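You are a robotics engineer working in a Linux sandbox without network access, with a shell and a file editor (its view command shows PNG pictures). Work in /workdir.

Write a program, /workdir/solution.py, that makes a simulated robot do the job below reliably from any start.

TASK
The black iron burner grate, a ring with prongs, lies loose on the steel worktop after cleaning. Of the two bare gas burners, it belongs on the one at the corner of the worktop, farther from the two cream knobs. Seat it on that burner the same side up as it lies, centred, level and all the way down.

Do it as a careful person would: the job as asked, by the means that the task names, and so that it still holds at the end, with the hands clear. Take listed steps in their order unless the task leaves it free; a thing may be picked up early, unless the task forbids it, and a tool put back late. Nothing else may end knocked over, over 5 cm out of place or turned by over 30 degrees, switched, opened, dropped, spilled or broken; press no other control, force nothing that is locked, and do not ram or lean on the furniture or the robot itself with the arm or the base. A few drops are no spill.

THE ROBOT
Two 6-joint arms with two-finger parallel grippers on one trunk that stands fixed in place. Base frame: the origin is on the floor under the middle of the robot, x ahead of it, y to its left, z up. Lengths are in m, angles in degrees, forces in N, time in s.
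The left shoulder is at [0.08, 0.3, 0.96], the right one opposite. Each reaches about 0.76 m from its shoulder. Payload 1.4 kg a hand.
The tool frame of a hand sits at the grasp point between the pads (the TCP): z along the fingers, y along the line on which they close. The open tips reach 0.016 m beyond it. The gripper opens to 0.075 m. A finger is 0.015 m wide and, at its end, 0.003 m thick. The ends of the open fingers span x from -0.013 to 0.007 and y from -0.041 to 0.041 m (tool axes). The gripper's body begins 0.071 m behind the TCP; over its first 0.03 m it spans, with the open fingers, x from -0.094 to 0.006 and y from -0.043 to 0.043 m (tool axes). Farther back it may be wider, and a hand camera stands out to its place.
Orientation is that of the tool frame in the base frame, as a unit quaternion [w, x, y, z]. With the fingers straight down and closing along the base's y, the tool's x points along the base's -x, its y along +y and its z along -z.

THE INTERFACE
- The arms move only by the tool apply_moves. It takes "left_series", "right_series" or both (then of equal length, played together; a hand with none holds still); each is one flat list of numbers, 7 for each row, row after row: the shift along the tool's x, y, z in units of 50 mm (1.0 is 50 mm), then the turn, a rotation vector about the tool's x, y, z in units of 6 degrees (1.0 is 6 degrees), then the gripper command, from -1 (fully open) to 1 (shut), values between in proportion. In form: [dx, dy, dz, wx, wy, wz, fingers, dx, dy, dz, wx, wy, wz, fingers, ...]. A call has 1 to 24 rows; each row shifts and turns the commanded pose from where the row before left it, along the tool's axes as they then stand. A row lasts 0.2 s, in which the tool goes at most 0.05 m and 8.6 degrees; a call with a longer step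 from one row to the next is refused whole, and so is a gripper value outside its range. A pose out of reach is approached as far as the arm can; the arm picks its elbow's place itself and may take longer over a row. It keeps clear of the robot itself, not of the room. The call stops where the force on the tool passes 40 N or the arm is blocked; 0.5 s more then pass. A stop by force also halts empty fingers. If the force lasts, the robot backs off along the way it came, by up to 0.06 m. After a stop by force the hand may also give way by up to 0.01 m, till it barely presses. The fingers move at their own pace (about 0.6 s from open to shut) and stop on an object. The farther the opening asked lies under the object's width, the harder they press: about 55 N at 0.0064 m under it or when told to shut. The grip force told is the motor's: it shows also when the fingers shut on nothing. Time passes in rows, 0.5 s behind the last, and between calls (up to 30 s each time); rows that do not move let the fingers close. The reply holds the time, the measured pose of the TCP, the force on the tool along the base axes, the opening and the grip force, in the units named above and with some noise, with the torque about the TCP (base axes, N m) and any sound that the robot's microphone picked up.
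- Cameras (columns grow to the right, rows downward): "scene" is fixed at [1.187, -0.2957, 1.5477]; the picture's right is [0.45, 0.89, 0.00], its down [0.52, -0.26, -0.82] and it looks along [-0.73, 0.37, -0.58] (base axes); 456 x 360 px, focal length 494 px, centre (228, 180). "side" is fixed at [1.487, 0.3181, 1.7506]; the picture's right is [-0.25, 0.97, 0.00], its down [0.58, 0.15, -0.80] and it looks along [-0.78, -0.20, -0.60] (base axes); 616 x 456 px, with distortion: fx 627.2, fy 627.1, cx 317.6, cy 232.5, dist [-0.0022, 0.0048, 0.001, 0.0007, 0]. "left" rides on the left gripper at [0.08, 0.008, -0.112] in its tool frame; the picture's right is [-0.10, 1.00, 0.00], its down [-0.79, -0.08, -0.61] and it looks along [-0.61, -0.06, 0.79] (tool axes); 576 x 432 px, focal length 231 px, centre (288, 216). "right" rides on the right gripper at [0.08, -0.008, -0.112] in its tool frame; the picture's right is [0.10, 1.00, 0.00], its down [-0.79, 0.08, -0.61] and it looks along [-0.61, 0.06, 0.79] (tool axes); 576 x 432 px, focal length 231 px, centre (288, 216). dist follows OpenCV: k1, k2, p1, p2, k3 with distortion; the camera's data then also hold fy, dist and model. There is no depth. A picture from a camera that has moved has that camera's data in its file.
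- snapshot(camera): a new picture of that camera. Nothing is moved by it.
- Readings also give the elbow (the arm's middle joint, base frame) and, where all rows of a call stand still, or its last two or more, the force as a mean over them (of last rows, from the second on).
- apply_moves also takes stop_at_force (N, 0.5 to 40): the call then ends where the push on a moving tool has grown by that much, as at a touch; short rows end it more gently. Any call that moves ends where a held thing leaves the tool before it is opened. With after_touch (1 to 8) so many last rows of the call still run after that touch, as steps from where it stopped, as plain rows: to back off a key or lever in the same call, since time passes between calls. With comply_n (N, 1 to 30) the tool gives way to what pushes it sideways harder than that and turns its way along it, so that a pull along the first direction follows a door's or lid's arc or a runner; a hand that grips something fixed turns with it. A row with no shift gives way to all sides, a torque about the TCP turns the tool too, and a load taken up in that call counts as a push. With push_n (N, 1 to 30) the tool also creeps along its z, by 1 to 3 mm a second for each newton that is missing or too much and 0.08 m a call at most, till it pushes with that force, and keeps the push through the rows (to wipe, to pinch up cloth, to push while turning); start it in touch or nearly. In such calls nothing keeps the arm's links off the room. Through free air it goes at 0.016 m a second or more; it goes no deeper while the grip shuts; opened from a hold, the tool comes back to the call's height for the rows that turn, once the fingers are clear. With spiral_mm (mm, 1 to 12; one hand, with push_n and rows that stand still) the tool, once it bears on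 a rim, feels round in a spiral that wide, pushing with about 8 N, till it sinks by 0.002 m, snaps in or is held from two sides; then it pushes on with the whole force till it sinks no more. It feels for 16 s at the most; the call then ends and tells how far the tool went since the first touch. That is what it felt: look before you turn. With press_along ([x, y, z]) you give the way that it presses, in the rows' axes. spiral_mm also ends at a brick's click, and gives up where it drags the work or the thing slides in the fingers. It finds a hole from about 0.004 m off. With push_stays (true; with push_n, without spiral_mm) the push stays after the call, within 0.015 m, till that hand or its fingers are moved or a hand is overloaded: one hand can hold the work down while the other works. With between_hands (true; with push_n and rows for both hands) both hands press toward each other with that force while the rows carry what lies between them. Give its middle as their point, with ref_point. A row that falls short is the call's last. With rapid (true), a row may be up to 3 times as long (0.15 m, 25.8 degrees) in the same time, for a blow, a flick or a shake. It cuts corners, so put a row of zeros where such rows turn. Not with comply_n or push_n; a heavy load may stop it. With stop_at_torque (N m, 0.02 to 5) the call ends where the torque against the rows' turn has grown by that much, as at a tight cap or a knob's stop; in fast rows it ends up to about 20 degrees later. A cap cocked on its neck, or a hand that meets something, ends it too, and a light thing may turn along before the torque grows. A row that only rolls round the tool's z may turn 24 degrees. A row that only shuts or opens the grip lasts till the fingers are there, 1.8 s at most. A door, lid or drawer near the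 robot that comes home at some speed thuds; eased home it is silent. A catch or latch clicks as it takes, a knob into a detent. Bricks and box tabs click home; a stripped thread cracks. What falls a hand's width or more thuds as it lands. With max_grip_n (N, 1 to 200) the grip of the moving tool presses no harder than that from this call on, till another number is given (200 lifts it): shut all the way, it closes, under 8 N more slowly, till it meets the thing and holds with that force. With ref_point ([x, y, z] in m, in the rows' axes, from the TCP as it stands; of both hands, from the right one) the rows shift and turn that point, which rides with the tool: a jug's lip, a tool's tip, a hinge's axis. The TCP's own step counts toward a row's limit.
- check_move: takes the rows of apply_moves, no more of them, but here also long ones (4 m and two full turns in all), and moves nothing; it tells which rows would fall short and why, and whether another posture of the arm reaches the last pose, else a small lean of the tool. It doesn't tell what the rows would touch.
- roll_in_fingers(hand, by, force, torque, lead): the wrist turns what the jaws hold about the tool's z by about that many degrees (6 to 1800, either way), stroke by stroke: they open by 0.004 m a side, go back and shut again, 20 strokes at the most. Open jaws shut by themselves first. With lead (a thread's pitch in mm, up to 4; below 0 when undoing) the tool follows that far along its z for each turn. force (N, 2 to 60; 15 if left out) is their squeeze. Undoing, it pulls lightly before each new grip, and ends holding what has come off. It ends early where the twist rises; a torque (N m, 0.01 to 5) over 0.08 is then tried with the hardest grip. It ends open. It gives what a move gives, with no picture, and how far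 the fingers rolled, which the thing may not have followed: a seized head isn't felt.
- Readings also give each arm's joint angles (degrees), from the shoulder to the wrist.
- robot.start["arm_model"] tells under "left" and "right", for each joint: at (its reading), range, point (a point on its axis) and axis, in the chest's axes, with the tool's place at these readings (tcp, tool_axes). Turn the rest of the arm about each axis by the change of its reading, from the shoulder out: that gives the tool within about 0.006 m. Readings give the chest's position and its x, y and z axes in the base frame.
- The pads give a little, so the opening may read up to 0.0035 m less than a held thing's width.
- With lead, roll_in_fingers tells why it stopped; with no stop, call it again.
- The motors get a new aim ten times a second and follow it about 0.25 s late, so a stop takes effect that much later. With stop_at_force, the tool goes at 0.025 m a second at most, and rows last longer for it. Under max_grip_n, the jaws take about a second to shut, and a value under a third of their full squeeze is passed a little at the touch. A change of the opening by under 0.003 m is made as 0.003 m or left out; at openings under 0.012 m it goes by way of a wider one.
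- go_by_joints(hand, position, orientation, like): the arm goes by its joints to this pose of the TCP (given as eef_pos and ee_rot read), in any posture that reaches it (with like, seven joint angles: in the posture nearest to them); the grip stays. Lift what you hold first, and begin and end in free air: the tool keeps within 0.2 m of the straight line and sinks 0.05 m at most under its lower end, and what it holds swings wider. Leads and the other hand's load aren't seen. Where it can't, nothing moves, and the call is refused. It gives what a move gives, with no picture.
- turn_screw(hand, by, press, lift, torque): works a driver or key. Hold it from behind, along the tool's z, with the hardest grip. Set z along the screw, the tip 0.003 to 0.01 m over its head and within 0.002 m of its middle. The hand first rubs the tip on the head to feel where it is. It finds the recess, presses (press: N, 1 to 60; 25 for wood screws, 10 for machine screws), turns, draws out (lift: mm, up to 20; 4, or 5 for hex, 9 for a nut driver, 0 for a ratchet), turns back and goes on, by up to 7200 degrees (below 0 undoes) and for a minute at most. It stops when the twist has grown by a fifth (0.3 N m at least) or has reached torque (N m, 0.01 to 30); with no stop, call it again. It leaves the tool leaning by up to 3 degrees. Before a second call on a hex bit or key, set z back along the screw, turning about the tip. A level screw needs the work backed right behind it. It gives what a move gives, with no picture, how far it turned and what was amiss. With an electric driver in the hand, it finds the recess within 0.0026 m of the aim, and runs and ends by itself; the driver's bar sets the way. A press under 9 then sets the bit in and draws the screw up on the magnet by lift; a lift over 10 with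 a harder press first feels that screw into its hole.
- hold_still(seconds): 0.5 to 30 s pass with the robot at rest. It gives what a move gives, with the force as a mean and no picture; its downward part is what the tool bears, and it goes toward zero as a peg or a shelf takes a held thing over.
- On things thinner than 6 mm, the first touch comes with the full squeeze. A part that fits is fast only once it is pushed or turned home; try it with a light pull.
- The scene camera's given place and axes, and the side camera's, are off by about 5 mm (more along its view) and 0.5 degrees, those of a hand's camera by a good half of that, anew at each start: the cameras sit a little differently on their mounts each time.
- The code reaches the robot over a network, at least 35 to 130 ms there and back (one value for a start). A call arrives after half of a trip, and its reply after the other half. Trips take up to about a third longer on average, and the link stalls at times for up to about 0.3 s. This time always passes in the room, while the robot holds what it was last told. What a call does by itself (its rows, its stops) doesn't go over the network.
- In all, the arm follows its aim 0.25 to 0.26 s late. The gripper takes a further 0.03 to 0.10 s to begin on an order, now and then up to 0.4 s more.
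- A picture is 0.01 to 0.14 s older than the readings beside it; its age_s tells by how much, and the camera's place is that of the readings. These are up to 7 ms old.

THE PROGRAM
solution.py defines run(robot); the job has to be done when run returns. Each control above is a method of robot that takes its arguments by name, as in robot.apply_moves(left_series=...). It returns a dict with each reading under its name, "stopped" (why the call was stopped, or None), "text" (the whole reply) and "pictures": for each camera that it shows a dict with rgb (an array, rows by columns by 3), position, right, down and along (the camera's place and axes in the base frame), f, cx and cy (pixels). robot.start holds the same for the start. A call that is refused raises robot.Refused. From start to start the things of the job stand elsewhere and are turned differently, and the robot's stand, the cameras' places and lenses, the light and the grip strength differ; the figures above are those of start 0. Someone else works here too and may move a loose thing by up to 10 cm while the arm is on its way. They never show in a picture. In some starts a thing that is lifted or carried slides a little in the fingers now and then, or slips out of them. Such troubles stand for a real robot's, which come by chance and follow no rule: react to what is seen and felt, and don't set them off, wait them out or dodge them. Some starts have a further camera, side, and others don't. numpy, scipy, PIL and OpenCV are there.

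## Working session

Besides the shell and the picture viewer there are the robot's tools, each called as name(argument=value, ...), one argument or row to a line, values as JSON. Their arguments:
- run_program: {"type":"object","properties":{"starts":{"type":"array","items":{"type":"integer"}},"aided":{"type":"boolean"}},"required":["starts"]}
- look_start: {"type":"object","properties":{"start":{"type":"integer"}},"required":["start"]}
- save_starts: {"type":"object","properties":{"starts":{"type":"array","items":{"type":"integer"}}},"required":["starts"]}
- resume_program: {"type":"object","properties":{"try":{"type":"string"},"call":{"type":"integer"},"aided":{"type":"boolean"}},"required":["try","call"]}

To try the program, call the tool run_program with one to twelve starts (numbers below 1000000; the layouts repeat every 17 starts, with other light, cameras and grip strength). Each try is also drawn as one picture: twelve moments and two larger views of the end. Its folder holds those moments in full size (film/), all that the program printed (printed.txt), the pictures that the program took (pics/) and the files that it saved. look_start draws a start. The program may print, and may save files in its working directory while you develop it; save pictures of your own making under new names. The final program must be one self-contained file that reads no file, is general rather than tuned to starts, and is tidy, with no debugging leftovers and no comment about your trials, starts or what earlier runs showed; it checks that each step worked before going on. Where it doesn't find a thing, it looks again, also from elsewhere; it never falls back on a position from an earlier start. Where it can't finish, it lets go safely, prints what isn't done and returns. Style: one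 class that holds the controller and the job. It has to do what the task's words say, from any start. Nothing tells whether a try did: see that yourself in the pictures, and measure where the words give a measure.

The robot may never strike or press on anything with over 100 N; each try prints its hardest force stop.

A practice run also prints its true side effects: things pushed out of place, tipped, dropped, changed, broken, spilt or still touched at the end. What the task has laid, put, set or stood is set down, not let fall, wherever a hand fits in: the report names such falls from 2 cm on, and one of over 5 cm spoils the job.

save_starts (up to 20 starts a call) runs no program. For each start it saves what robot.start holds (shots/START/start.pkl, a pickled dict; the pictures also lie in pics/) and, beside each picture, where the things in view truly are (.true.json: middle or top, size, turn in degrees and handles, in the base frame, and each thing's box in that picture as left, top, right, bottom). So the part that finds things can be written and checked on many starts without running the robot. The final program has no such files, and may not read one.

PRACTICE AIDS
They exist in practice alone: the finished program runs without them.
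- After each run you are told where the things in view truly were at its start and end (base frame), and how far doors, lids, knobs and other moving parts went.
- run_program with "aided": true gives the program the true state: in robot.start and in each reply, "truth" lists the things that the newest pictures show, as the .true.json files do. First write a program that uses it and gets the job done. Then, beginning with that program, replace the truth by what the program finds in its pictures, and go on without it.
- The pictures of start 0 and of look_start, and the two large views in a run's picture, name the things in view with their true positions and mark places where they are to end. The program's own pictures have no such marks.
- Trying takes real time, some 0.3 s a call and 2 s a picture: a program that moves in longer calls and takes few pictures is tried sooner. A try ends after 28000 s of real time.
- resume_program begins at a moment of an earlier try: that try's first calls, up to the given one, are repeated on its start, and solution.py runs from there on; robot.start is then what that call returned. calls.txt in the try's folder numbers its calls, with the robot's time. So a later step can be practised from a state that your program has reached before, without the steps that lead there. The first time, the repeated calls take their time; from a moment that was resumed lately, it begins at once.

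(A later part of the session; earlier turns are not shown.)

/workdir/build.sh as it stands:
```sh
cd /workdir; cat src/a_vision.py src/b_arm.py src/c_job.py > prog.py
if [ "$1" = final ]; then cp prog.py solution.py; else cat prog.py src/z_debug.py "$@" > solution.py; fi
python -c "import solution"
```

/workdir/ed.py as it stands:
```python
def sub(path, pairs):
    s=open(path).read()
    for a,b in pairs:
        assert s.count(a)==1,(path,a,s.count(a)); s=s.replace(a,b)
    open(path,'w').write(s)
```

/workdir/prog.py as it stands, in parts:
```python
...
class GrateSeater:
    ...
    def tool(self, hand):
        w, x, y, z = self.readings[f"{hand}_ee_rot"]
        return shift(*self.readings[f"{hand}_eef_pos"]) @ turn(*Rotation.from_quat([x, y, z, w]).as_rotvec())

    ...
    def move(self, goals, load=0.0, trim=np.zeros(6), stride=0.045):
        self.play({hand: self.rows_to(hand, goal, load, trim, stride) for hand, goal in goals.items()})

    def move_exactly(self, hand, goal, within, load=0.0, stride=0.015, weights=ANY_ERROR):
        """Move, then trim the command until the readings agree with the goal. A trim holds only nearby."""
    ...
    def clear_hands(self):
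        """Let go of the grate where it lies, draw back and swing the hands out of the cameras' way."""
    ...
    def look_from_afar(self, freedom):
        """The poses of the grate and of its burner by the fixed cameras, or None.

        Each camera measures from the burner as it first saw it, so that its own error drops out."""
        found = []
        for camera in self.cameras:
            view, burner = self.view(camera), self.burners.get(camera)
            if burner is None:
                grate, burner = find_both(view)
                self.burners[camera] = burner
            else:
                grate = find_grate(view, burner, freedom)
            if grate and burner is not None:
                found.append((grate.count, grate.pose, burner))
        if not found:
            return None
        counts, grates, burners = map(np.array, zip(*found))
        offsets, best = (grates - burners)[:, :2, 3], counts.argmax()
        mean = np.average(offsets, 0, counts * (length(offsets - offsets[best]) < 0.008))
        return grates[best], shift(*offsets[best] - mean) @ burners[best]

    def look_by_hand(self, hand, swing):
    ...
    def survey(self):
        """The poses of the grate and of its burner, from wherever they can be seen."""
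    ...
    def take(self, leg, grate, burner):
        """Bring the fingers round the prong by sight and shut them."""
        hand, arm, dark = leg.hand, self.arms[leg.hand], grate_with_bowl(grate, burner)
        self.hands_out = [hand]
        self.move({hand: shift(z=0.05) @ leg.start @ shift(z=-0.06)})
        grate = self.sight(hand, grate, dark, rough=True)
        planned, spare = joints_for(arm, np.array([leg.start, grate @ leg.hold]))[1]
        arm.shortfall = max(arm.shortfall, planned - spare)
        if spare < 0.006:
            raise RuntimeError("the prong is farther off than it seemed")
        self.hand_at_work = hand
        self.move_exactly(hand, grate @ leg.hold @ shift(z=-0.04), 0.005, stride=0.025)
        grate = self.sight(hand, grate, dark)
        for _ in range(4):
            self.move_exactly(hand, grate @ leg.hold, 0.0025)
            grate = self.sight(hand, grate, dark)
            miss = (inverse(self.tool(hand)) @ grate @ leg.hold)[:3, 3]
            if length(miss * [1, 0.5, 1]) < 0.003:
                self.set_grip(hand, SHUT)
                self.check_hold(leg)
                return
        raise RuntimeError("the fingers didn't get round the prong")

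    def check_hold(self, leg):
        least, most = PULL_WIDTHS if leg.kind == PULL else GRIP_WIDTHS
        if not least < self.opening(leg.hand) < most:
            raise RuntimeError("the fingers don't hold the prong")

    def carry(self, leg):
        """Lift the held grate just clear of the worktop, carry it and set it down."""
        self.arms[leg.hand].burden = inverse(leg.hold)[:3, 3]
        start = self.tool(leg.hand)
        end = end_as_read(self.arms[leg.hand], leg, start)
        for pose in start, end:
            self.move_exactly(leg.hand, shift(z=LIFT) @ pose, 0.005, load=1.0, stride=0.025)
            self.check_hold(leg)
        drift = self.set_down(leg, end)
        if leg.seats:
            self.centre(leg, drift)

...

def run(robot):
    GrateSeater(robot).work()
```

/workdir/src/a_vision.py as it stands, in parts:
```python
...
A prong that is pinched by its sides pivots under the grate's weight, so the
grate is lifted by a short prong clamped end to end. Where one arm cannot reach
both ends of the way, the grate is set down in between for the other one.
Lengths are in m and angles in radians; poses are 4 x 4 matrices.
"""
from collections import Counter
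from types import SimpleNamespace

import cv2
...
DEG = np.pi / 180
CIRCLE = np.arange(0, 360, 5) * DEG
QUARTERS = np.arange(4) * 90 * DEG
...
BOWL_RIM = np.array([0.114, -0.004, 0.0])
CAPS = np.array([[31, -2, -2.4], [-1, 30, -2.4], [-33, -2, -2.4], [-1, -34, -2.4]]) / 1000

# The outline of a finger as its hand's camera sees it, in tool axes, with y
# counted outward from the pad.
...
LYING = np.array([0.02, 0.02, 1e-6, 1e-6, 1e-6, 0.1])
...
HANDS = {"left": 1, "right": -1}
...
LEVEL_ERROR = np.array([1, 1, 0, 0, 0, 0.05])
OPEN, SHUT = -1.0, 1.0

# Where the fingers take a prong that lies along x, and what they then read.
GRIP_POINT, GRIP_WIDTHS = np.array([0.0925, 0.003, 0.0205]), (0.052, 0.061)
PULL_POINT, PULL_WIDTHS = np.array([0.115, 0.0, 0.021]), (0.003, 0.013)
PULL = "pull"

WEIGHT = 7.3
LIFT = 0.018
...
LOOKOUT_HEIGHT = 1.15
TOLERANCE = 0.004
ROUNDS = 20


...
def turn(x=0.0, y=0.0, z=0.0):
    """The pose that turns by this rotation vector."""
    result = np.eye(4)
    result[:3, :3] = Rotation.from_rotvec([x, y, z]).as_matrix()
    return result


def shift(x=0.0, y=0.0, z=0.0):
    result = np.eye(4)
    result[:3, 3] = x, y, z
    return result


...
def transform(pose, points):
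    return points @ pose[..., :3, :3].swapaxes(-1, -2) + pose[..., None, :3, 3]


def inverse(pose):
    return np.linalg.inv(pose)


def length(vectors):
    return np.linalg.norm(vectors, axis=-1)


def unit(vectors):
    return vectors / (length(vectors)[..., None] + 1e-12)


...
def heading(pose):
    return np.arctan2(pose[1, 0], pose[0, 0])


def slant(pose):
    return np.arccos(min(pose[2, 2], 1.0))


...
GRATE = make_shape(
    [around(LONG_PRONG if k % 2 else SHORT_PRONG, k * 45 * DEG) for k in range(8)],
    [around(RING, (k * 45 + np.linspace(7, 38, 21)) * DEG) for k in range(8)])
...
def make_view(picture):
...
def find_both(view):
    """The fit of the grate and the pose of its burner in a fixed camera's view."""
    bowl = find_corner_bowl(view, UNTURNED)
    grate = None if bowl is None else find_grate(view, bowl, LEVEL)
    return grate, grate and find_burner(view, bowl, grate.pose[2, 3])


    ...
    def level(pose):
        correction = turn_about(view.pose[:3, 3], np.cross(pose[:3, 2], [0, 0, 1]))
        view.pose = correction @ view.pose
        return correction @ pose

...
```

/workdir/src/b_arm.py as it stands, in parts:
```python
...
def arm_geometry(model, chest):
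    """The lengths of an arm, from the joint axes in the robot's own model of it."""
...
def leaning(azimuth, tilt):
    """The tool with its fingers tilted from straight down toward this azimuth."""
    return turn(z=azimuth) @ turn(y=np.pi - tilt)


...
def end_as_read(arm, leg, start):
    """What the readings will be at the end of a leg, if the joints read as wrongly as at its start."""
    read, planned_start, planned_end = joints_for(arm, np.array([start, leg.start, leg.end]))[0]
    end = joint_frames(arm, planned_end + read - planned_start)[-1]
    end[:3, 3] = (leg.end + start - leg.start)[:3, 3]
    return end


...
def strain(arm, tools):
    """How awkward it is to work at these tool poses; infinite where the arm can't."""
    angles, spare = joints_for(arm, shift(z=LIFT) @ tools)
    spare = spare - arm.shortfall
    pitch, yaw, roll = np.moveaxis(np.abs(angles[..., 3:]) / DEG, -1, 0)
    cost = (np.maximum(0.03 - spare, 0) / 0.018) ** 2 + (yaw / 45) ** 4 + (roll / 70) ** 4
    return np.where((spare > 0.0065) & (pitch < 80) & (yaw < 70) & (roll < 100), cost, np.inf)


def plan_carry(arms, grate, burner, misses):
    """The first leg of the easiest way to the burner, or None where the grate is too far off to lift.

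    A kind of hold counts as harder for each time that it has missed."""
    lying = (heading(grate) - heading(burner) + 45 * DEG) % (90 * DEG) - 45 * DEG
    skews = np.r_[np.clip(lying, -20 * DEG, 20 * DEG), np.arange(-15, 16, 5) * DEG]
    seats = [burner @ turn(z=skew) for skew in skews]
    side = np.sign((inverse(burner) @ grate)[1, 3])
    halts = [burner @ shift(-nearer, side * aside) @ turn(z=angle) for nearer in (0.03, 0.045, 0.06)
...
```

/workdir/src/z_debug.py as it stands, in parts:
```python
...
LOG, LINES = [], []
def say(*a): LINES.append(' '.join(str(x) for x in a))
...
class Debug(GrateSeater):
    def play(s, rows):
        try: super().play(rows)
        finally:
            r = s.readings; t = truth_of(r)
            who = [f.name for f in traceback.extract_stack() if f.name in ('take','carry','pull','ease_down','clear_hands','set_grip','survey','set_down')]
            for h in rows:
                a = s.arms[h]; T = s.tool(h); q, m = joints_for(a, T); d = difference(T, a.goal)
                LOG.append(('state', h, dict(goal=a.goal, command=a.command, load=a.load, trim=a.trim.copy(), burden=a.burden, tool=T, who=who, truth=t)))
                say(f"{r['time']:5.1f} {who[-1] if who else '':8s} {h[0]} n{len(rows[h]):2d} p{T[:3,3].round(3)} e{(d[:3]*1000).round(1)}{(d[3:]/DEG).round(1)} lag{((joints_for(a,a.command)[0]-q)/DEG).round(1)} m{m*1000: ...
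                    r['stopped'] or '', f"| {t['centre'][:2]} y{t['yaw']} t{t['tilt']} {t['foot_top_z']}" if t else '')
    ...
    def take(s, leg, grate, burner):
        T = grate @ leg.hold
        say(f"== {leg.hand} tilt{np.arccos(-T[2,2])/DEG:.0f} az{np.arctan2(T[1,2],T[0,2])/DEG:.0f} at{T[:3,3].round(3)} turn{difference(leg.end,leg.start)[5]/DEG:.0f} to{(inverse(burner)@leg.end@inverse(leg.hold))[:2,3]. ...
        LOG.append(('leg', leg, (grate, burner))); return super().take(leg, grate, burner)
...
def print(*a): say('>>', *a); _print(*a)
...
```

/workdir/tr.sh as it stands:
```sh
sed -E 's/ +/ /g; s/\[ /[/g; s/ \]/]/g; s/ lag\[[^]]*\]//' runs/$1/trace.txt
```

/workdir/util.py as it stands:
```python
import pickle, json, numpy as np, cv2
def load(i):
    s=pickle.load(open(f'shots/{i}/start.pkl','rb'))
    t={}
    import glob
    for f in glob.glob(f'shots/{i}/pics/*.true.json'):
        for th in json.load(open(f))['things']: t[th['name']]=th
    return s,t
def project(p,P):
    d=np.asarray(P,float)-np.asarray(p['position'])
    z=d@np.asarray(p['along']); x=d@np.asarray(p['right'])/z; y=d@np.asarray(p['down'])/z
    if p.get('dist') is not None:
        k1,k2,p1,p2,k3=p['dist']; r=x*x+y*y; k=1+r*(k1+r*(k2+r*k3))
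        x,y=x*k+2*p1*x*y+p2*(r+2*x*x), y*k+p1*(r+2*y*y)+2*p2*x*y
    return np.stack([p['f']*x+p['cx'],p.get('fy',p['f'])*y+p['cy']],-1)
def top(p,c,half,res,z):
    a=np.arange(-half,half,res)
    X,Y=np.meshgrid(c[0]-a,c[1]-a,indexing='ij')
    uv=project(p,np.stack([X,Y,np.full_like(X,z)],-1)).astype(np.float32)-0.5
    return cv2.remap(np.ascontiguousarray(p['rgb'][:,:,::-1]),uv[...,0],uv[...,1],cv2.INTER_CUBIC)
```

```bash
cd /workdir && cat > t_map.py <<'E'
from dev import *
s,t=load(5)
arms={h:arm_geometry(s['arm_model'][h],s['chest position']) for h in HANDS}
for i in range(17):
    s_,t=load(i); print(i,t["right burner's grate seat"]['top'][:2],t['burner grate']['centre'][:2],end=' | ')
print()
def best_spare(hand,places):
    o=[]
    for way in(-1,1):
        for tilt in (30,35,40,44,48):
            g=shift(*GRIP_POINT*[1,-way,1])@leaning(way*90*DEG,tilt*DEG)
            H=np.array([turn(z=p)@g for p in QUARTERS]); T=np.array(places)[:,None]@H
            o.append(np.isfinite(strain(arms[hand],T)).any())
    return any(o)
ys=np.arange(-0.0,0.22,0.025)
print('      ',ys.round(3))
for x in np.arange(0.62,0.76,0.01):
    row=''
    for y in ys:
        B=shift(x,y,.91); G=shift(0.6,y-0.3,.91)
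        seats=[B@turn(z=a*DEG) for a in range(-15,16,5)]
        row+=f"  {'L' if best_spare('left',seats) else '-'}{'R' if best_spare('right',seats) else '-'}{'ok' if plan_carry(arms,G,B,Counter()) else '..'}"
    print(f'{x:.2f}',row)
E
python t_map.py; grep -l OFFSET runs/01*/trace.txt | while read f; do echo $f; grep -E "OFFSET|afar" $f | cut -c1-170; done
```

```text
0 [0.629, 0.207] [0.615, -0.113] | 1 [0.629, 0.107] [0.595, -0.207] | 2 [0.629, 0.107] [0.6, -0.106] | 3 [0.629, 0.157] [0.572, -0.08] | 4 [0.629, 0.107] [0.558, -0.156] | 5 [0.679, 0.107] [0.678, -0.224] | 6 [0.629, 0.107] [0.628, -0.179] | 7 [0.629, 0.157] [0.582, -0.121] | 8 [0.629, 0.107] [0.562, -0.128] | 9 [0.629, 0.107] [0.596, -0.1] | 10 [0.629, 0.057] [0.576, -0.171] | 11 [0.629, 0.057] [0.608, -0.162] | 12 [0.629, 0.157] [0.572, -0.093] | 13 [0.629, 0.057] [0.595, -0.159] | 14 [0.679, 0.157] [0.675, -0.17] | 15 [0.679, 0.157] [0.686, -0.162] | 16 [0.629, 0.157] [0.598, -0.068] | 
       [-0.     0.025  0.05   0.075  0.1    0.125  0.15   0.175  0.2  ]
runs/010_start11/trace.txt
  afar [ -20.5 -218.9] yaw27 sl0.0 ['[ -21.3 -218.8] sh0.89 n780'] true[ -21. -219.] t0
OFFSET (-0.02, -0.055)
  afar [-18.3 -56.4] yaw2 sl0.0 ['[-18.3 -56.4] sh0.93 n355'] true[-19. -56.] t0
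  afar [0.5 0.1] yaw2 sl0.0 ['[0.5 0.1] sh0.98 n166'] true[0. 1.] t0
  afar [ 0.3 -0. ] yaw2 sl0.0 ['[ 0.3 -0. ] sh0.97 n191'] true[0. 1.] t0
runs/010_start13/trace.txt
  afar [ -34.4 -216. ] yaw-32 sl0.0 ['[ -32.1 -218.2] sh0.98 n749'] true[ -34. -216.] t0
OFFSET (-0.01, -0.042)
  afar [ -9. -47.] yaw1 sl0.0 ['[ -9. -47.] sh0.85 n319'] true[-10. -46.] t1
  afar None [None] true[-3.  5.] t0
  afar [-3.8  4.4] yaw0 sl0.0 ['[-3.8  4.4] sh0.95 n190'] true[-3.  5.] t0
  afar None [None] true[2. 2.] t0
  afar [2.  2.2] yaw1 sl0.0 ['[2.  2.2] sh0.89 n193'] true[2. 2.] t0
runs/010_start16/trace.txt
  afar [ -30.7 -225. ] yaw-43 sl0.0 ['[ -12.1 -233.8] sh0.97 n845'] true[ -31. -225.] t0
OFFSET (-0.01, -0.042)
  afar [-13.7 -48.5] yaw-4 sl0.0 ['[-13.7 -48.5] sh0.89 n347'] true[-14. -48.] t0
  afar [-1.6 -0.9] yaw-5 sl0.0 ['[-1.6 -0.9] sh0.86 n100'] true[-1. -1.] t0
  afar [-1.3 -1.3] yaw-5 sl0.0 ['[-1.3 -1.3] sh0.90 n160'] true[-1. -1.] t0
runs/010_start18/trace.txt
  afar [ -34.7 -313.2] yaw-30 sl0.0 ['[ -57.1 -313.8] sh0.98 n789'] true[ -34. -314.] t0
  afar [ -43.8 -152.5] yaw0 sl0.0 ['[ -43.8 -152.5] sh0.96 n584'] true[ -44. -153.] t0
OFFSET (0, -0.05)
  afar [  0.3 -52. ] yaw-0 sl0.0 ['[  0.3 -52. ] sh0.92 n316'] true[  0. -52.] t0
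  afar [-1.1  1.2] yaw-0 sl0.0 ['[-1.1  1.2] sh0.91 n147'] true[-3.  0.] t0
  afar [-2.   1.1] yaw-0 sl0.0 ['[-2.   1.1] sh0.89 n194'] true[-3.  0.] t0
runs/010_start8/trace.txt
  afar [ -66.2 -235.6] yaw-11 sl0.0 ['[ -52.7 -247.4] sh0.98 n825'] true[ -67. -235.] t0
OFFSET (0.0, -0.03)
  afar [ -6.8 -31.4] yaw-11 sl0.0 ['[ -6.8 -31.4] sh0.86 n280'] true[ -7. -30.] t1
  afar None [None] true[-1.  1.] t0
  afar [-1.2  0.5] yaw-11 sl0.0 ['[-1.2  0.5] sh0.92 n179'] true[-1.  1.] t0
runs/010_start9/trace.txt
  afar [ -28.4 -207.9] yaw18 sl0.0 ['[ -27.5 -207.6] sh0.96 n754'] true[ -33. -207.] t0
OFFSET (-0.02, -0.055)
  afar [ -15.5 -144. ] yaw-43 sl0.0 ['[ -15.5 -144. ] sh0.90 n594'] true[ -19. -143.] t0
  afar [  -5.3 -109.5] yaw-37 sl0.0 ['[  -5.3 -109.5] sh0.93 n533'] true[  -8. -109.] t0
  afar [-5.3 -3.6] yaw-19 sl0.0 ['[-5.3 -3.6] sh0.88 n87'] true[-5. -3.] t0
  afar [-3.   0.9] yaw-19 sl0.0 ['[-3.   0.9] sh0.94 n94'] true[-3.  1.] t0
  afar [-3.5  0.1] yaw-20 sl0.0 ['[-3.5  0.1] sh0.91 n93'] true[-4.  0.] t0
  afar [ 1.6 -0.2] yaw-20 sl0.0 ['[ 1.6 -0.2] sh0.93 n97'] true[2. 0.] t0
  afar [ 2.  -0.3] yaw-20 sl0.0 ['[ 2.  -0.3] sh0.95 n152'] true[2. 0.] t0Traceback (most recent call last):
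  File "/workdir/t_map.py", line 22, in <module>
    row+=f"  {'L' if best_spare('left',seats) else '-'}{'R' if best_spare('right',seats) else '-'}{'ok' if plan_carry(arms,G,B,Counter()) else '..'}"
                     ~~~~~~~~~~^^^^^^^^^^^^^^
  File "/workdir/t_map.py", line 13, in best_spare
    o.append(np.isfinite(strain(arms[hand],T)).any())
                         ~~~~~~^^^^^^^^^^^^^^
  File "/workdir/prog.py", line 573, in strain
    spare = spare - arm.shortfall
                    ^^^^^^^^^^^^^
AttributeError: 'types.SimpleNamespace' object has no attribute 'shortfall'
```

```bash
cd /workdir && cat > t_abs.py <<'E'
from dev import *
import glob,json
def pic(f):
    c=json.load(open(f[:-4]+'.json')); c['rgb']=cv2.imread(f)[...,::-1]; return c
E=[]
for r in sorted(glob.glob('runs/01[235]_*')):
    n=int(r.split('start')[1]); s,t=load(n%17); top=np.array(t["right burner's grate seat"]['top']); o=[]
    for c in 'scene','side':
        g,B=find_both(make_view(pic(sorted(glob.glob(f'{r}/pics/*_{c}.png'))[1])))
        o.append(np.r_[(B[:3,3]-top)*1000,heading(B)/DEG,g.count] if B is not None else np.full(5,np.nan))
    E.append(o); print(n,np.round(o[0]),np.round(o[1]))
E=np.array(E); print('rms',np.sqrt(np.nanmean(E**2,0)).round(1)); m=np.nanmean(E,1); print('mean of both rms',np.sqrt((m**2).mean(0)).round(1),np.abs(m).max(0).round())
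E
python t_abs.py
```

```text
20 [  8.   9.  -0.   1. 787.] [  2.   1.  -2.   1. 733.]
21 [ -3.  -2.  -1.   1. 734.] [  2.  -6.  -3.   1. 832.]
22 [ -5.   6.  -8.   1. 898.] [ -1.  -2.  -4.   1. 833.]
23 [  3.  -1.  -6.   1. 775.] [  8.   2.   7.   2. 750.]
24 [  3.  -3.  -2.   1. 716.] [  2.   1.   2.   2. 714.]
25 [ -4.  -0.  -2.   1. 856.] [ -2.  -2.   7.   1. 912.]
26 [ -3.  -1.   7.   0. 733.] [  4.   7.  -3.   1. 743.]
27 [  2.  -6. -12.   1. 767.] [  5.   3.   5.   1. 769.]
28 [ -4.  -3.   3.   1. 791.] [ -0.   2.   2.   1. 797.]
29 [  5.  -0.   7.   0. 821.] [ -1.  -8.   7.   1. 792.]
30 [ -1.  -2. -11.   1. 773.] [  0.   1.   4.   1. 663.]
31 [ -2.   8.  -0.   1. 783.] [  4.  -5.  -5.   2. 754.]
1003 [ 10.   5.  -0.   1. 826.] [ -2.   2.  -1.   1. 752.]
170014 [  7.  -8.   4.   1. 796.] [  4.  -2.   2.   1. 809.]
20417 [  4.  -1.   4.   1. 767.] [ -1.   1.   7.   1. 828.]
32 [  0.   1.   0.   1. 858.] [  1.   4.  -1.   1. 798.]
33 [ -4.  -5.   8.   1. 819.] [ -5.   1.  -2.   1. 797.]
333333 [ -0.   5. -12.   1. 821.] [ -2.   4.  -4.   2. 772.]
34 [ -9.   3.   1.   2. 824.] [ -6.  -0.  -5.   1. 833.]
35 [ -6.  -9. -11.   1. 935.] [ -3.   0.  -1.   1. 846.]
36 [  0.   9.  13.   1. 772.] [ -4.   4.   3.   1. 756.]
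51234 [  0.  -0.  -2.   0. 670.] [  4.  -1.   2.   1. 715.]
600011 [ 10.  -1.   9.   2. 706.] [  4.  -1.  -6.   1. 735.]
987654 [ -4.  -2.  -2.   1. 779.] [  1.  -1.   9.   1. 747.]
37 [  1.   2.  -1.   1. 865.] [ -0.  -8.   4.   1. 773.]
38 [  1.   5.   7.   1. 846.] [ -3.   0.  21.   1. 842.]
39 [ 16.  11.  -1.   1. 811.] [ -4.   3.   3.   1. 775.]
40 [ -2.  -1.  -3.   1. 928.] [  4.   3.   0.   2. 896.]
41 [  9.  -4.  11.   1. 745.] [  2.   7.  -1.   1. 765.]
42 [  6.   4.  -5.   1. 909.] [ -5.   2.  -3.   1. 839.]
43 [ -7.  -2.  -3.   1. 785.] [ -6.  -3.   4.   0. 715.]
44 [  7.  -4.   6.   1. 837.] [  3.   0.   5.   1. 700.]
45 [  3.  -1.   6.   1. 752.] [  4.  -1.  -3.   1. 702.]
46 [  2.   5.  -6.   0. 744.] [  3.   0.   0.   1. 703.]
47 [ -1.  -3.  -0.   1. 778.] [  0.  -1.  -2.   1. 771.]
48 [ -7.   3.   1.   1. 807.] [  1.  -8.   5.   0. 811.]
rms [[  5.6   4.8   6.3   1.  802.6]
 [  3.5   3.6   5.3   1.1 779. ]]
mean of both rms [  3.6   3.    4.3   1.  790.4] [  7.   7.  14.   2. 912.]
```

```bash
cd /workdir && sed -i 's/^for i in range(17):/for a in arms.values(): a.shortfall=0\nfor i in range(0):/' t_map.py && python t_map.py
```

```text
       [-0.     0.025  0.05   0.075  0.1    0.125  0.15   0.175  0.2  ]
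0.62   LRok  LRok  LRok  LRok  L-ok  L-ok  L-ok  L-ok  L-ok
0.63   LRok  LRok  LRok  L-ok  L-ok  L-ok  L-ok  L-ok  L-ok
0.64   LRok  LRok  L-ok  L-ok  L-ok  L-ok  L-ok  L-ok  L-ok
0.65   LRok  LRok  L-ok  L-ok  L-ok  L-ok  L-ok  L-ok  L-ok
0.66   LRok  L-..  L-..  L-ok  L-ok  L-ok  L-ok  L-ok  L-ok
0.67   --..  L-..  L-..  L-..  L-ok  L-ok  L-ok  L-ok  L-ok
0.68   --..  --..  L-..  L-..  L-ok  L-ok  L-ok  L-ok  L-ok
0.69   --..  --..  --..  L-..  L-..  L-ok  L-ok  L-ok  L-ok
0.70   --..  --..  --..  --..  L-..  L-..  L-ok  L-ok  L-ok
0.71   --..  --..  --..  --..  --..  L-..  L-..  L-..  L-ok
0.72   --..  --..  --..  --..  --..  --..  --..  L-..  L-ok
0.73   --..  --..  --..  --..  --..  --..  --..  --..  --..
0.74   --..  --..  --..  --..  --..  --..  --..  --..  --..
0.75   --..  --..  --..  --..  --..  --..  --..  --..  --..
0.76   --..  --..  --..  --..  --..  --..  --..  --..  --..
```

```bash
cd /workdir && grep -l PULL runs/*/trace.txt; f=$(grep -l PULL runs/*/trace.txt | tail -1); [ -n "$f" ] && bash tr.sh $(basename $(dirname $f)) | grep -A16 PULL | cut -c1-210 | head -40
```

```text
(no output)
```

```bash
cd /workdir && mkdir -p my/src_015 && cp src/*.py my/src_015/ && python - <<'E'
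from ed import sub
import re
sub('src/a_vision.py',[
("""grate is lifted by a short prong clamped end to end. Where one arm cannot reach
both ends of the way, the grate is set down in between for the other one.
""","""grate is lifted by a short prong clamped end to end. Where one arm cannot reach
both ends of the way, the grate is set down in between for the other one. Where
it is too far off to be lifted, it is slid by its nearest prong.
"""),
("""CAPS = np.array([[31, -2, -2.4], [-1, 30, -2.4], [-33, -2, -2.4], [-1, -34, -2.4]]) / 1000
""","""CAPS = np.array([[31, -2, -2.4], [-1, 30, -2.4], [-33, -2, -2.4], [-1, -34, -2.4]]) / 1000
WORKTOP_EDGE = -0.165
"""),
("""OPEN, SHUT = -1.0, 1.0
""","""LEAST_SPARE_REACH = 0.006
OPEN, SHUT = -1.0, 1.0
"""),
("""PULL_POINT, PULL_WIDTHS = np.array([0.115, 0.0, 0.021]), (0.003, 0.013)
PULL = "pull"
""","""PINCH_POINT, PINCH_WIDTHS = np.array([0.115, 0.0, 0.021]), (0.003, 0.013)
PINCH = "pinch"
"""),
("""TOLERANCE = 0.004
ROUNDS = 20
""","""NEARLY_HOME = 0.06
TOLERANCE = 0.004
ROUNDS = 20
IDLE_ROUNDS = 3
""")])

s=open('src/b_arm.py').read()
a=s.index('def plan_carry')
s=s[:a]+'''def off_centre(grate, burner):
    return length((grate - burner)[:2, 3])


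def room_to_edge(grate, burner):
    """How far the grate may come toward the robot before it overhangs the worktop."""
    return transform(inverse(burner) @ grate, GRATE.points)[:, 0].min() - WORKTOP_EDGE


def last_stops(grate, burner):
    """Where carrying may end, with penalties: on the burner or, failing that, just short of it."""
    lying = (heading(grate) - heading(burner) + 45 * DEG) % (90 * DEG) - 45 * DEG
    skews = [(np.clip(lying, -20 * DEG, 20 * DEG), 0.0)]
    skews += [(skew * DEG, 0.3 + (skew / 20) ** 2) for skew in range(-15, 16, 5)]
    shorts = [0.0] if off_centre(grate, burner) < NEARLY_HOME else [0.0, 0.01, 0.02, 0.03, 0.045]
    return [(burner @ shift(-short) @ turn(z=skew), penalty + 2000 * short)
            for short in shorts for skew, penalty in skews]


def halts(grate, burner):
    """Where the grate may wait for the other arm, with penalties: best well beside the bowl."""
    side = np.sign((inverse(burner) @ grate)[1, 3])
    places = [(burner @ shift(-nearer, side * aside) @ turn(z=angle), 100 * max(0.15 - aside, 0))
              for nearer in (0.03, 0.045, 0.06) for aside in np.arange(0.075, 0.31, 0.015)
              for angle in CIRCLE[:18:2]]
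    return [(place, penalty) for place, penalty in places if room_to_edge(place, burner) > 0]


def plan_carry(arms, grate, burner, misses):
    """The first leg of the easiest way to carry the grate to the burner, or None.

    A kind of hold counts as harder for each time that it has missed."""
    seats = last_stops(grate, burner)
    places, penalties = map(np.array, zip((grate, np.inf), *seats, *halts(grate, burner)))
    kinds = [(hand, way, tilt) for hand in arms for way in (-1, 1) for tilt in (30, 35, 40, 44, 48)]
    grips = [shift(*GRIP_POINT * [1, -way, 1]) @ leaning(way * 90 * DEG, tilt * DEG)
             for _, way, tilt in kinds]
    holds = np.array([[turn(z=prong) @ grip for prong in QUARTERS] for grip in grips])
    by_prong = np.array([strain(arms[hand], places[:, None] @ hold) + ((tilt - 30) / 18) ** 3
                         for (hand, _, tilt), hold in zip(kinds, holds)])
    costs = by_prong.min(2) + [[2.5 + 0.3 * misses[kind] ** 3] for kind in kinds]
    to_go = np.where(np.arange(len(places)) <= len(seats), penalties, np.inf)
    for _ in range(2):
        onward = (costs + (costs + to_go).min(1, keepdims=True)).min(0)
        to_go = np.minimum(to_go, penalties + onward)
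    totals = costs[:, :1] + costs + to_go
    if np.isinf(totals.min()):
        return None
    kind, place = np.unravel_index(totals.argmin(), totals.shape)
    first, last = holds[kind, by_prong[kind, [0, place]].argmin(1)]
    return SimpleNamespace(kind=kinds[kind], hand=kinds[kind][0], hold=first, start=grate @ first,
                           end=places[place] @ last, seats=place <= len(seats))


def plan_slide(arms, grate, burner):
    """A leg that slides the grate by the end of a prong, or None: to the burner's
    middle if that is near, else toward the robot as far as the worktop has room."""
    seats, room = off_centre(grate, burner) < NEARLY_HOME, room_to_edge(grate, burner)
    if not seats and room < 0.025:
        return None
    way = (burner - grate)[:2, 3] if seats else (0.01 - room) * burner[:2, 0]
    ends = np.array([grate, shift(*way) @ grate])

    def cost(choice):
        hand, hold = choice
        askew = unit(way) @ (grate @ hold)[:2, 1]
        return strain(arms[hand], ends @ hold).sum() + 3 * askew ** 2

    holds = [turn(z=prong) @ shift(*PINCH_POINT) @ leaning(np.pi, 45 * DEG) for prong in CIRCLE[::9]]
    hand, hold = best = min(((hand, hold) for hand in arms for hold in holds), key=cost)
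    if np.isinf(cost(best)):
        return None
    start, end = ends @ hold
    return SimpleNamespace(kind=PINCH, hand=hand, hold=hold, start=start, end=end, seats=seats)


'''
s=s.replace("""    return np.where((spare > 0.0065) & (pitch < 80) & (yaw < 70) & (roll < 100), cost, np.inf)
""","""    possible = (spare > 1.1 * LEAST_SPARE_REACH) & (pitch < 80) & (yaw < 70) & (roll < 100)
    return np.where(possible, cost, np.inf)
""")
open('src/b_arm.py','w').write(s)

sub('src/c_job.py',[
("""        mean = np.average(offsets, 0, counts * (length(offsets - offsets[best]) < 0.008))
        return grates[best], shift(*offsets[best] - mean) @ burners[best]
""","""        weights = counts * (length(offsets - offsets[best]) < 0.008 + 0.02 * length(offsets[best]))
        for poses in grates, burners:
            poses[best, :3, 3] = np.average(poses[:, :3, 3], 0, weights)
        return grates[best], burners[best]
"""),
("""        arm.shortfall = max(arm.shortfall, planned - spare)
        if spare < 0.006:
""","""        arm.shortfall = max(planned - spare, 0.0)
        if spare < LEAST_SPARE_REACH:
"""),
("PULL_WIDTHS if leg.kind == PULL else","PINCH_WIDTHS if leg.kind == PINCH else"),
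])
s=open('src/c_job.py').read()
a=s.index('    def carry(self, leg):'); b=s.index('def run(robot)')
s=s[:a]+'''    def carry(self, leg, end):
        """Lift the held grate just clear of the worktop and carry it over this pose."""
        self.arms[leg.hand].burden = inverse(leg.hold)[:3, 3]
        for pose in self.tool(leg.hand), end:
            self.move_exactly(leg.hand, shift(z=LIFT) @ pose, 0.005, load=1.0, stride=0.025)
            self.check_hold(leg)

    def place(self, leg, pose):
        """Slide a pinched grate to this pose, or hover a clamped one over it and lower it.

        Gives how far the hand drifted in lowering."""
        if leg.kind == PINCH:
            self.move_exactly(leg.hand, pose, 0.0015, stride=0.01, weights=LEVEL_ERROR)
            drift = np.zeros(2)
        else:
            self.move_exactly(leg.hand, shift(z=0.003) @ pose, 0.0015,
                              load=1.0, stride=0.005, weights=LEVEL_ERROR)
            hovering = self.tool(leg.hand)
            self.move({leg.hand: shift(z=-0.006) @ pose})
            drift = (self.tool(leg.hand) - hovering)[:2, 3]
        self.check_hold(leg)
        return drift

    def centre(self, leg, drift):
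        """Shift the held grate to the burner's middle, as far as the arm reaches and the cameras see."""
        for _ in range(4):
            found = self.look_from_afar(LYING)
            if not found or not 0.6 * TOLERANCE < off_centre(*found) < 0.04:
                return
            grate, burner = found
            pose = shift(*(burner - grate)[:2, 3] - drift) @ self.tool(leg.hand)
            if joints_for(self.arms[leg.hand], pose)[1] < LEAST_SPARE_REACH:
                return
            drift = self.place(leg, pose)

    def next_leg(self, grate, burner):
        leg = plan_carry(self.arms, grate, burner, self.misses) or plan_slide(self.arms, grate, burner)
        if leg is None:
            # A grate that was moved under the hand also shows as a shortfall: measure anew.
            for arm in self.arms.values():
                arm.shortfall = 0.0
            raise RuntimeError("the grate or its burner is out of reach")
        return leg

    def advance(self, leg, grate, burner):
        """Take the grate one leg of its way."""
        self.misses[leg.kind] += 1
        self.take(leg, grate, burner)
        self.misses[leg.kind] = 0
        end = end_as_read(self.arms[leg.hand], leg, self.tool(leg.hand))
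        if leg.kind != PINCH:
            self.carry(leg, end)
        drift = self.place(leg, end)
        if leg.seats:
            self.centre(leg, drift)

    def work(self):
        """Look with the hands clear, and go on until the grate is seen to lie centred and level."""
        state, idle_rounds = "the grate wasn't found", 0
        for rounds_left in range(ROUNDS, -1, -1):
            idle_rounds += 1
            try:
                self.clear_hands()
                grate, burner = self.survey()
                offset = off_centre(grate, burner)
                state = f"the grate was last seen {1000 * offset:.0f} mm from the corner burner's middle"
                if offset < TOLERANCE and slant(grate) < 4 * DEG:
                    print(f"Done: {state}.")
                    return
                if rounds_left:
                    leg, idle_rounds = self.next_leg(grate, burner), 0
                    self.advance(leg, grate, burner)
            except (RuntimeError, self.robot.Refused) as trouble:
                print(f"A step failed: {trouble}.")
            if idle_rounds == IDLE_ROUNDS:
                break
        print(f"Not done, the grate isn't seated: {state}.")


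'''+s[b:]
open('src/c_job.py','w').write(s)
sub('src/z_debug.py',[("'PULL' if leg.kind == PULL else ''","'PINCH' if leg.kind == PINCH else ''} sf{[round(1000*a.shortfall) for a in s.arms.values()]"),("'carry','pull'","'carry','place'")])
E
tail -c 200 my/src_015/b_arm.py | cat -A | tail -4; head -3 src/c_job.py
cat > x_far.py <<'E'

# pretend that the arms are shorter, so that the seat lies just beyond carrying reach
_jf = joints_for; LESS = dict(by=0.0, set=False)
def joints_for(arm, tool):
    a, m = _jf(arm, tool); return a, m - LESS['by']
_next = Debug.next_leg
def next_leg(s, grate, burner):
    if not LESS['set']:
        k = int(abs(LOG[0][2]['left_eef_pos'][0] * 1e4) + abs(LOG[0][2]['right_eef_pos'][1] * 1e4)) % 3
        while plan_carry(s.arms, burner @ shift(-0.01), burner, s.misses): LESS['by'] += 0.004
        LESS['by'] += (0.004, 0.012, 0.022)[k]; LESS['set'] = True; say('LESS', LESS, k)
    return _next(s, grate, burner)
Debug.next_leg = next_leg
E
cat src/a_vision.py src/b_arm.py src/c_job.py > prog.py; grep -n "PULL\|set_down\|plan_pull" prog.py
cat > t_mc.py <<'E'
from dev import *
import sys,time
from multiprocessing import Pool
s,t=load(5)
def play(B,G,sf=(0,0)):
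    arms={h:arm_geometry(s['arm_model'][h],s['chest position']) for h in HANDS}
    for a,f in zip(arms.values(),sf): a.shortfall=f
    o=''; room=9
    for k in range(7):
        if off_centre(G,B)<1e-3: return o,room
        l=plan_carry(arms,G,B,Counter()) or plan_slide(arms,G,B)
        if l is None: return o+'X',room
        o+=('s' if l.seats else 'p') if l.kind==PINCH else l.hand[0].upper(); G=l.end@inverse(l.hold); room=min(room,room_to_edge(G,B))
    return o+'!',room
L=[]
for i in range(17):
    _,t=load(i); L.append((t["right burner's grate seat"]['top'],t['burner grate']['centre']))
def one(k):
    r=np.random.default_rng(k); b,g=L[k%17]; e=r.normal(size=3)*0.009; a=r.uniform(0,7); d=r.uniform(0.03,0.1)
    B=shift(*b+e)@turn(z=r.normal(1,1)*DEG); G=shift(*e)@shift(max(g[0]+d*np.cos(a),b[0]-.12),g[1]+d*np.sin(a),.91)@turn(z=r.uniform(0,7))
    return play(B,G,np.maximum(r.normal(size=2)*0.009,0))+(k%17,G[:2,3].round(3),B[:2,3].round(3))
def cell(a): return play(shift(*a,.91),shift(0.6,a[1]-0.3,.91))[0]
if __name__=='__main__':
    t0=time.time(); one(0); print('time',time.time()-t0)
    with Pool() as p:
        ys=np.arange(0,0.22,0.025)
        for x in np.arange(0.62,0.78,0.02): print(f'{x:.2f}',*[f'{c:5s}' for c in p.map(cell,[(x,y) for y in ys])])
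        R=p.map(one,range(1700))
    print(Counter(r[0] for r in R).most_common(),'least room',min(r[1] for r in R))
    for r in [r for r in R if r[0][-1] in 'X!'][:25]: print(r)
E
OMP_NUM_THREADS=1 timeout 550 python t_mc.py
```

```text
        return None$
    start = grate @ hold$
    end = shift(*0.08 * unit((start - grate)[:2, 3])) @ start$
    return SimpleNamespace(kind=PULL, hand=hand, hold=hold, start=start, end=end)$


# ---------------------------------------------------------------- the job
time 0.05962562561035156
0.62 R     R     R     R     RL    RL    RL    RL    L    
0.64 R     R     RL    RL    RL    RL    RL    RL    L    
0.66 R     RL    RL    RL    RL    RL    RL    RL    L    
0.68 Rs    RLs   RL    RL    RL    RL    RL    RL    L    
0.70 Rs    X     X     RLs   RL    RL    RL    RL    L    
0.72 X     X     X     X     X     X     X     X     L    
0.74 X     X     X     X     X     X     X     X     Ls   
0.76 X     X     X     X     X     X     X     X     Ls   
0.78 X     X     X     X     X     X     X     X     X    
[('RL', 967), ('L', 434), ('R', 145), ('pRL', 107), ('pL', 19), ('X', 11), ('pRRL', 6), ('RRL', 6), ('pX', 3), ('pR', 1), ('RLs', 1)] least room 0.0009294953110771664
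('X', 9, 15, array([ 0.707, -0.219]), array([0.695, 0.15 ]))
('pX', np.float64(0.010000000000000064), 14, array([ 0.755, -0.161]), array([0.704, 0.167]))
('X', 9, 15, array([ 0.781, -0.126]), array([0.683, 0.161]))
('pX', np.float64(0.010000000000000037), 5, array([ 0.73 , -0.253]), array([0.705, 0.102]))
('pX', np.float64(0.010000000000000037), 5, array([ 0.75 , -0.245]), array([0.703, 0.116]))
('X', 9, 5, array([ 0.614, -0.261]), array([0.692, 0.116]))
('X', 9, 5, array([ 0.61 , -0.186]), array([0.7  , 0.113]))
('X', 9, 15, array([ 0.658, -0.249]), array([0.698, 0.151]))
('X', 9, 15, array([ 0.782, -0.138]), array([0.684, 0.15 ]))
('X', 9, 5, array([ 0.782, -0.196]), array([0.692, 0.11 ]))
('X', 9, 15, array([ 0.683, -0.071]), array([0.691, 0.162]))
('X', 9, 5, array([ 0.624, -0.201]), array([0.693, 0.123]))
('X', 9, 5, array([ 0.788, -0.218]), array([0.69 , 0.112]))
('X', 9, 15, array([ 0.674, -0.197]), array([0.684, 0.167]))
```

```bash
cd /workdir && python - <<'E'
from ed import sub
sub('src/a_vision.py',[
("""# Where the fingers take a prong that lies along x, and what they then read.
""","""# Where the fingers clamp a short prong that lies along x, where they pinch the
# end of a short or a long one, and the openings that they then read.
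"""),
("""PINCH_POINT, PINCH_WIDTHS = np.array([0.115, 0.0, 0.021]), (0.003, 0.013)
""","""PINCH_POINTS, PINCH_WIDTHS = np.array([[0.115, 0.0, 0.021], [0.133, 0.0, 0.021]]), (0.003, 0.013)
""")])
sub('src/b_arm.py',[
('''    """Where the grate may wait for the other arm, with penalties: best well beside the bowl."""
    side = np.sign((inverse(burner) @ grate)[1, 3])
    places = [(burner @ shift(-nearer, side * aside) @ turn(z=angle), 100 * max(0.15 - aside, 0))
              for nearer in (0.03, 0.045, 0.06) for aside in np.arange(0.075, 0.31, 0.015)
              for angle in CIRCLE[:18:2]]
    return [(place, penalty) for place, penalty in places if room_to_edge(place, burner) > 0]
''','''    """Where the grate may wait for the other arm, with penalties: best clear of bowl and edge."""
    side = np.sign((inverse(burner) @ grate)[1, 3])
    for nearer, aside, angle in product((0.03, 0.045, 0.06, 0.07), np.arange(0.06, 0.31, 0.015),
                                        CIRCLE[:18:2]):
        place = burner @ shift(-nearer, side * aside) @ turn(z=angle)
        overhang = max(-room_to_edge(place, burner), 0)
        if overhang < 0.025:
            yield place, 100 * max(0.15 - aside, 0) + 500 * overhang
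'''),
("""    holds = [turn(z=prong) @ shift(*PINCH_POINT) @ leaning(np.pi, 45 * DEG) for prong in CIRCLE[::9]]
""","""    holds = [turn(z=k * 45 * DEG) @ shift(*PINCH_POINTS[k % 2]) @ leaning(np.pi, 45 * DEG)
             for k in range(8)]
""")])
s=open('src/b_arm.py').read().rstrip('\n')+'\n'; open('src/b_arm.py','w').write(s)
sub('src/a_vision.py',[("from collections import Counter\n","from collections import Counter\nfrom itertools import product\n")])
E
bash build.sh x_far.py; OMP_NUM_THREADS=1 timeout 550 python t_mc.py
```

```text
time 0.09160828590393066
0.62 R     R     R     R     RL    RL    RL    RL    L    
0.64 R     R     RL    RL    RL    RL    RL    RL    L    
0.66 R     RL    RL    RL    RL    RL    RL    RL    L    
0.68 Rs    RLs   RL    RL    RL    RL    RL    RL    L    
0.70 Rs    RLs   RLs   RLs   RL    RL    RL    RL    L    
0.72 X     X     RLs   RLs   RLs   RLs   RLs   RL    L    
0.74 X     X     X     X     X     X     X     X     Ls   
0.76 X     X     X     X     X     X     X     X     Ls   
0.78 X     X     X     X     X     X     X     X     X    
[('RL', 977), ('L', 434), ('R', 145), ('pRL', 117), ('pL', 19), ('RLs', 3), ('pRLs', 2), ('X', 2), ('pR', 1)] least room -0.021207314855440446
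('X', 9, 15, array([ 0.683, -0.071]), array([0.691, 0.162]))
('X', 9, 5, array([ 0.788, -0.218]), array([0.69 , 0.112]))
```

```bash
cd /workdir && bash build.sh x_far.py && tail -14 solution.py
```

```text
    pickle.dump(LOG, open('log.pkl', 'wb')); open('trace.txt', 'w').write('\n'.join(LINES) + '\n')

# pretend that the arms are shorter, so that the seat lies just beyond carrying reach
_jf = joints_for; LESS = dict(by=0.0, set=False)
def joints_for(arm, tool):
    a, m = _jf(arm, tool); return a, m - LESS['by']
_next = Debug.next_leg
def next_leg(s, grate, burner):
    if not LESS['set']:
        k = int(abs(LOG[0][2]['left_eef_pos'][0] * 1e4) + abs(LOG[0][2]['right_eef_pos'][1] * 1e4)) % 3
        while plan_carry(s.arms, burner @ shift(-0.01), burner, s.misses): LESS['by'] += 0.004
        LESS['by'] += (0.004, 0.012, 0.022)[k]; LESS['set'] = True; say('LESS', LESS, k)
    return _next(s, grate, burner)
Debug.next_leg = next_leg
```

run_program(
  starts=[39,0,14,15,22,3],
  aided=true,
)

```text
start 39: the program ran to its end; ended at 60 s after 37 calls; force stops 0; side effects: none; picture: runs/017_start39/film.png
truly, at the start (base frame, m): burner grate middle [0.678, -0.224, 0.922], turned -165.0 degrees; right burner's grate seat top [0.679, 0.107, 0.91], turned -180.0 degrees; oven temperature dial middle [0.661, 0.22, 0.726], turned to 0.0 degrees (shut 0.0, open 260.0); drip bowl middle [0.679, 0.107, 0.893], turned -180.0 degrees
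truly, at the end (base frame, m): burner grate middle [0.655, -0.284, 0.922], turned -166.0 degrees; right burner's grate seat top [0.679, 0.107, 0.91], turned -180.0 degrees
truly, parts that move: oven temperature dial turns from 0 (shut) to 260 (open) degrees: 0 at the start, 0 to 0 on the way, 0 at the end
A step failed: the grate isn't where it was seen.
A step failed: the grate or its burner is out of reach.
A step failed: the grate or its burner is out of reach.
A step failed: the grate or its burner is out of reach.
Not done, the grate isn't seated: the grate was last seen 391 mm from the corner burner's middle.

start 0: the program ran to its end; ended at 14 s after 8 calls; force stops 0; side effects: none; picture: runs/017_start0/film.png
truly, at the start (base frame, m): burner grate middle [0.615, -0.113, 0.922], turned -146.0 degrees; right burner's grate seat top [0.629, 0.207, 0.91], turned -180.0 degrees; drip bowl middle [0.629, 0.207, 0.893], turned -180.0 degrees
truly, at the end (base frame, m): burner grate middle [0.615, -0.113, 0.922], turned -146.0 degrees; right burner's grate seat top [0.629, 0.207, 0.91], turned -180.0 degrees
A step failed: the grate or its burner is out of reach.
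A step failed: the grate or its burner is out of reach.
A step failed: the grate or its burner is out of reach.
Not done, the grate isn't seated: the grate was last seen 320 mm from the corner burner's middle.

start 14: the program ran to its end; ended at 14 s after 8 calls; force stops 0; side effects: none; picture: runs/017_start14/film.png
truly, at the start (base frame, m): burner grate middle [0.675, -0.17, 0.922], turned -151.0 degrees; right burner's grate seat top [0.679, 0.157, 0.91], turned -180.0 degrees; oven temperature dial middle [0.661, 0.27, 0.726], turned to 0.0 degrees (shut 0.0, open 260.0); drip bowl middle [0.679, 0.157, 0.893], turned -180.0 degrees
truly, at the end (base frame, m): burner grate middle [0.675, -0.17, 0.922], turned -151.0 degrees; right burner's grate seat top [0.679, 0.157, 0.91], turned -180.0 degrees
truly, parts that move: oven temperature dial turns from 0 (shut) to 260 (open) degrees: 0 at the start, 0 to 0 on the way, 0 at the end
A step failed: the grate or its burner is out of reach.
A step failed: the grate or its burner is out of reach.
A step failed: the grate or its burner is out of reach.
Not done, the grate isn't seated: the grate was last seen 327 mm from the corner burner's middle.

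start 15: the program ran to its end; ended at 41 s after 29 calls; force stops 0; side effects: none; picture: runs/017_start15/film.png
truly, at the start (base frame, m): burner grate middle [0.686, -0.162, 0.922], turned -117.0 degrees; right burner's grate seat top [0.679, 0.157, 0.91], turned -180.0 degrees; oven temperature dial middle [0.661, 0.27, 0.726], turned to 0.0 degrees (shut 0.0, open 260.0); drip bowl middle [0.679, 0.157, 0.893], turned -180.0 degrees
truly, at the end (base frame, m): burner grate middle [0.663, -0.166, 0.922], turned -118.0 degrees; right burner's grate seat top [0.679, 0.157, 0.91], turned -180.0 degrees
truly, parts that move: oven temperature dial turns from 0 (shut) to 260 (open) degrees: 0 at the start, 0 to 0 on the way, 0 at the end
A step failed: the grate or its burner is out of reach.
A step failed: the grate or its burner is out of reach.
A step failed: the grate or its burner is out of reach.
Not done, the grate isn't seated: the grate was last seen 324 mm from the corner burner's middle.

start 22: the program ran to its end; ended at 59 s after 39 calls; force stops 0; side effects: none; picture: runs/017_start22/film.png
truly, at the start (base frame, m): burner grate middle [0.678, -0.224, 0.922], turned -165.0 degrees; right burner's grate seat top [0.679, 0.107, 0.91], turned -180.0 degrees; oven temperature dial middle [0.661, 0.22, 0.726], turned to 0.0 degrees (shut 0.0, open 260.0); drip bowl middle [0.679, 0.107, 0.893], turned -180.0 degrees
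truly, at the end (base frame, m): burner grate middle [0.647, -0.164, 0.922], turned -166.0 degrees; right burner's grate seat top [0.679, 0.107, 0.91], turned -180.0 degrees
truly, parts that move: oven temperature dial turns from 0 (shut) to 260 (open) degrees: 0 at the start, 0 to 0 on the way, 0 at the end
A step failed: the grate isn't where it was seen.
A step failed: the grate or its burner is out of reach.
A step failed: the grate or its burner is out of reach.
A step failed: the grate or its burner is out of reach.
Not done, the grate isn't seated: the grate was last seen 273 mm from the corner burner's middle.

start 3: the program ran to its end; ended at 14 s after 8 calls; force stops 0; side effects: none; picture: runs/017_start3/film.png
truly, at the start (base frame, m): burner grate middle [0.572, -0.08, 0.922], turned -176.0 degrees; right burner's grate seat top [0.629, 0.157, 0.91], turned -180.0 degrees; oven temperature dial middle [0.611, 0.27, 0.726], turned to 0.0 degrees (shut 0.0, open 260.0); drip bowl middle [0.629, 0.157, 0.893], turned -180.0 degrees
truly, at the end (base frame, m): burner grate middle [0.572, -0.08, 0.922], turned -176.0 degrees; right burner's grate seat top [0.629, 0.157, 0.91], turned -180.0 degrees
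truly, parts that move: oven temperature dial turns from 0 (shut) to 260 (open) degrees: 0 at the start, 0 to 0 on the way, 0 at the end
A step failed: the grate or its burner is out of reach.
A step failed: the grate or its burner is out of reach.
A step failed: the grate or its burner is out of reach.
Not done, the grate isn't seated: the grate was last seen 243 mm from the corner burner's middle.
```

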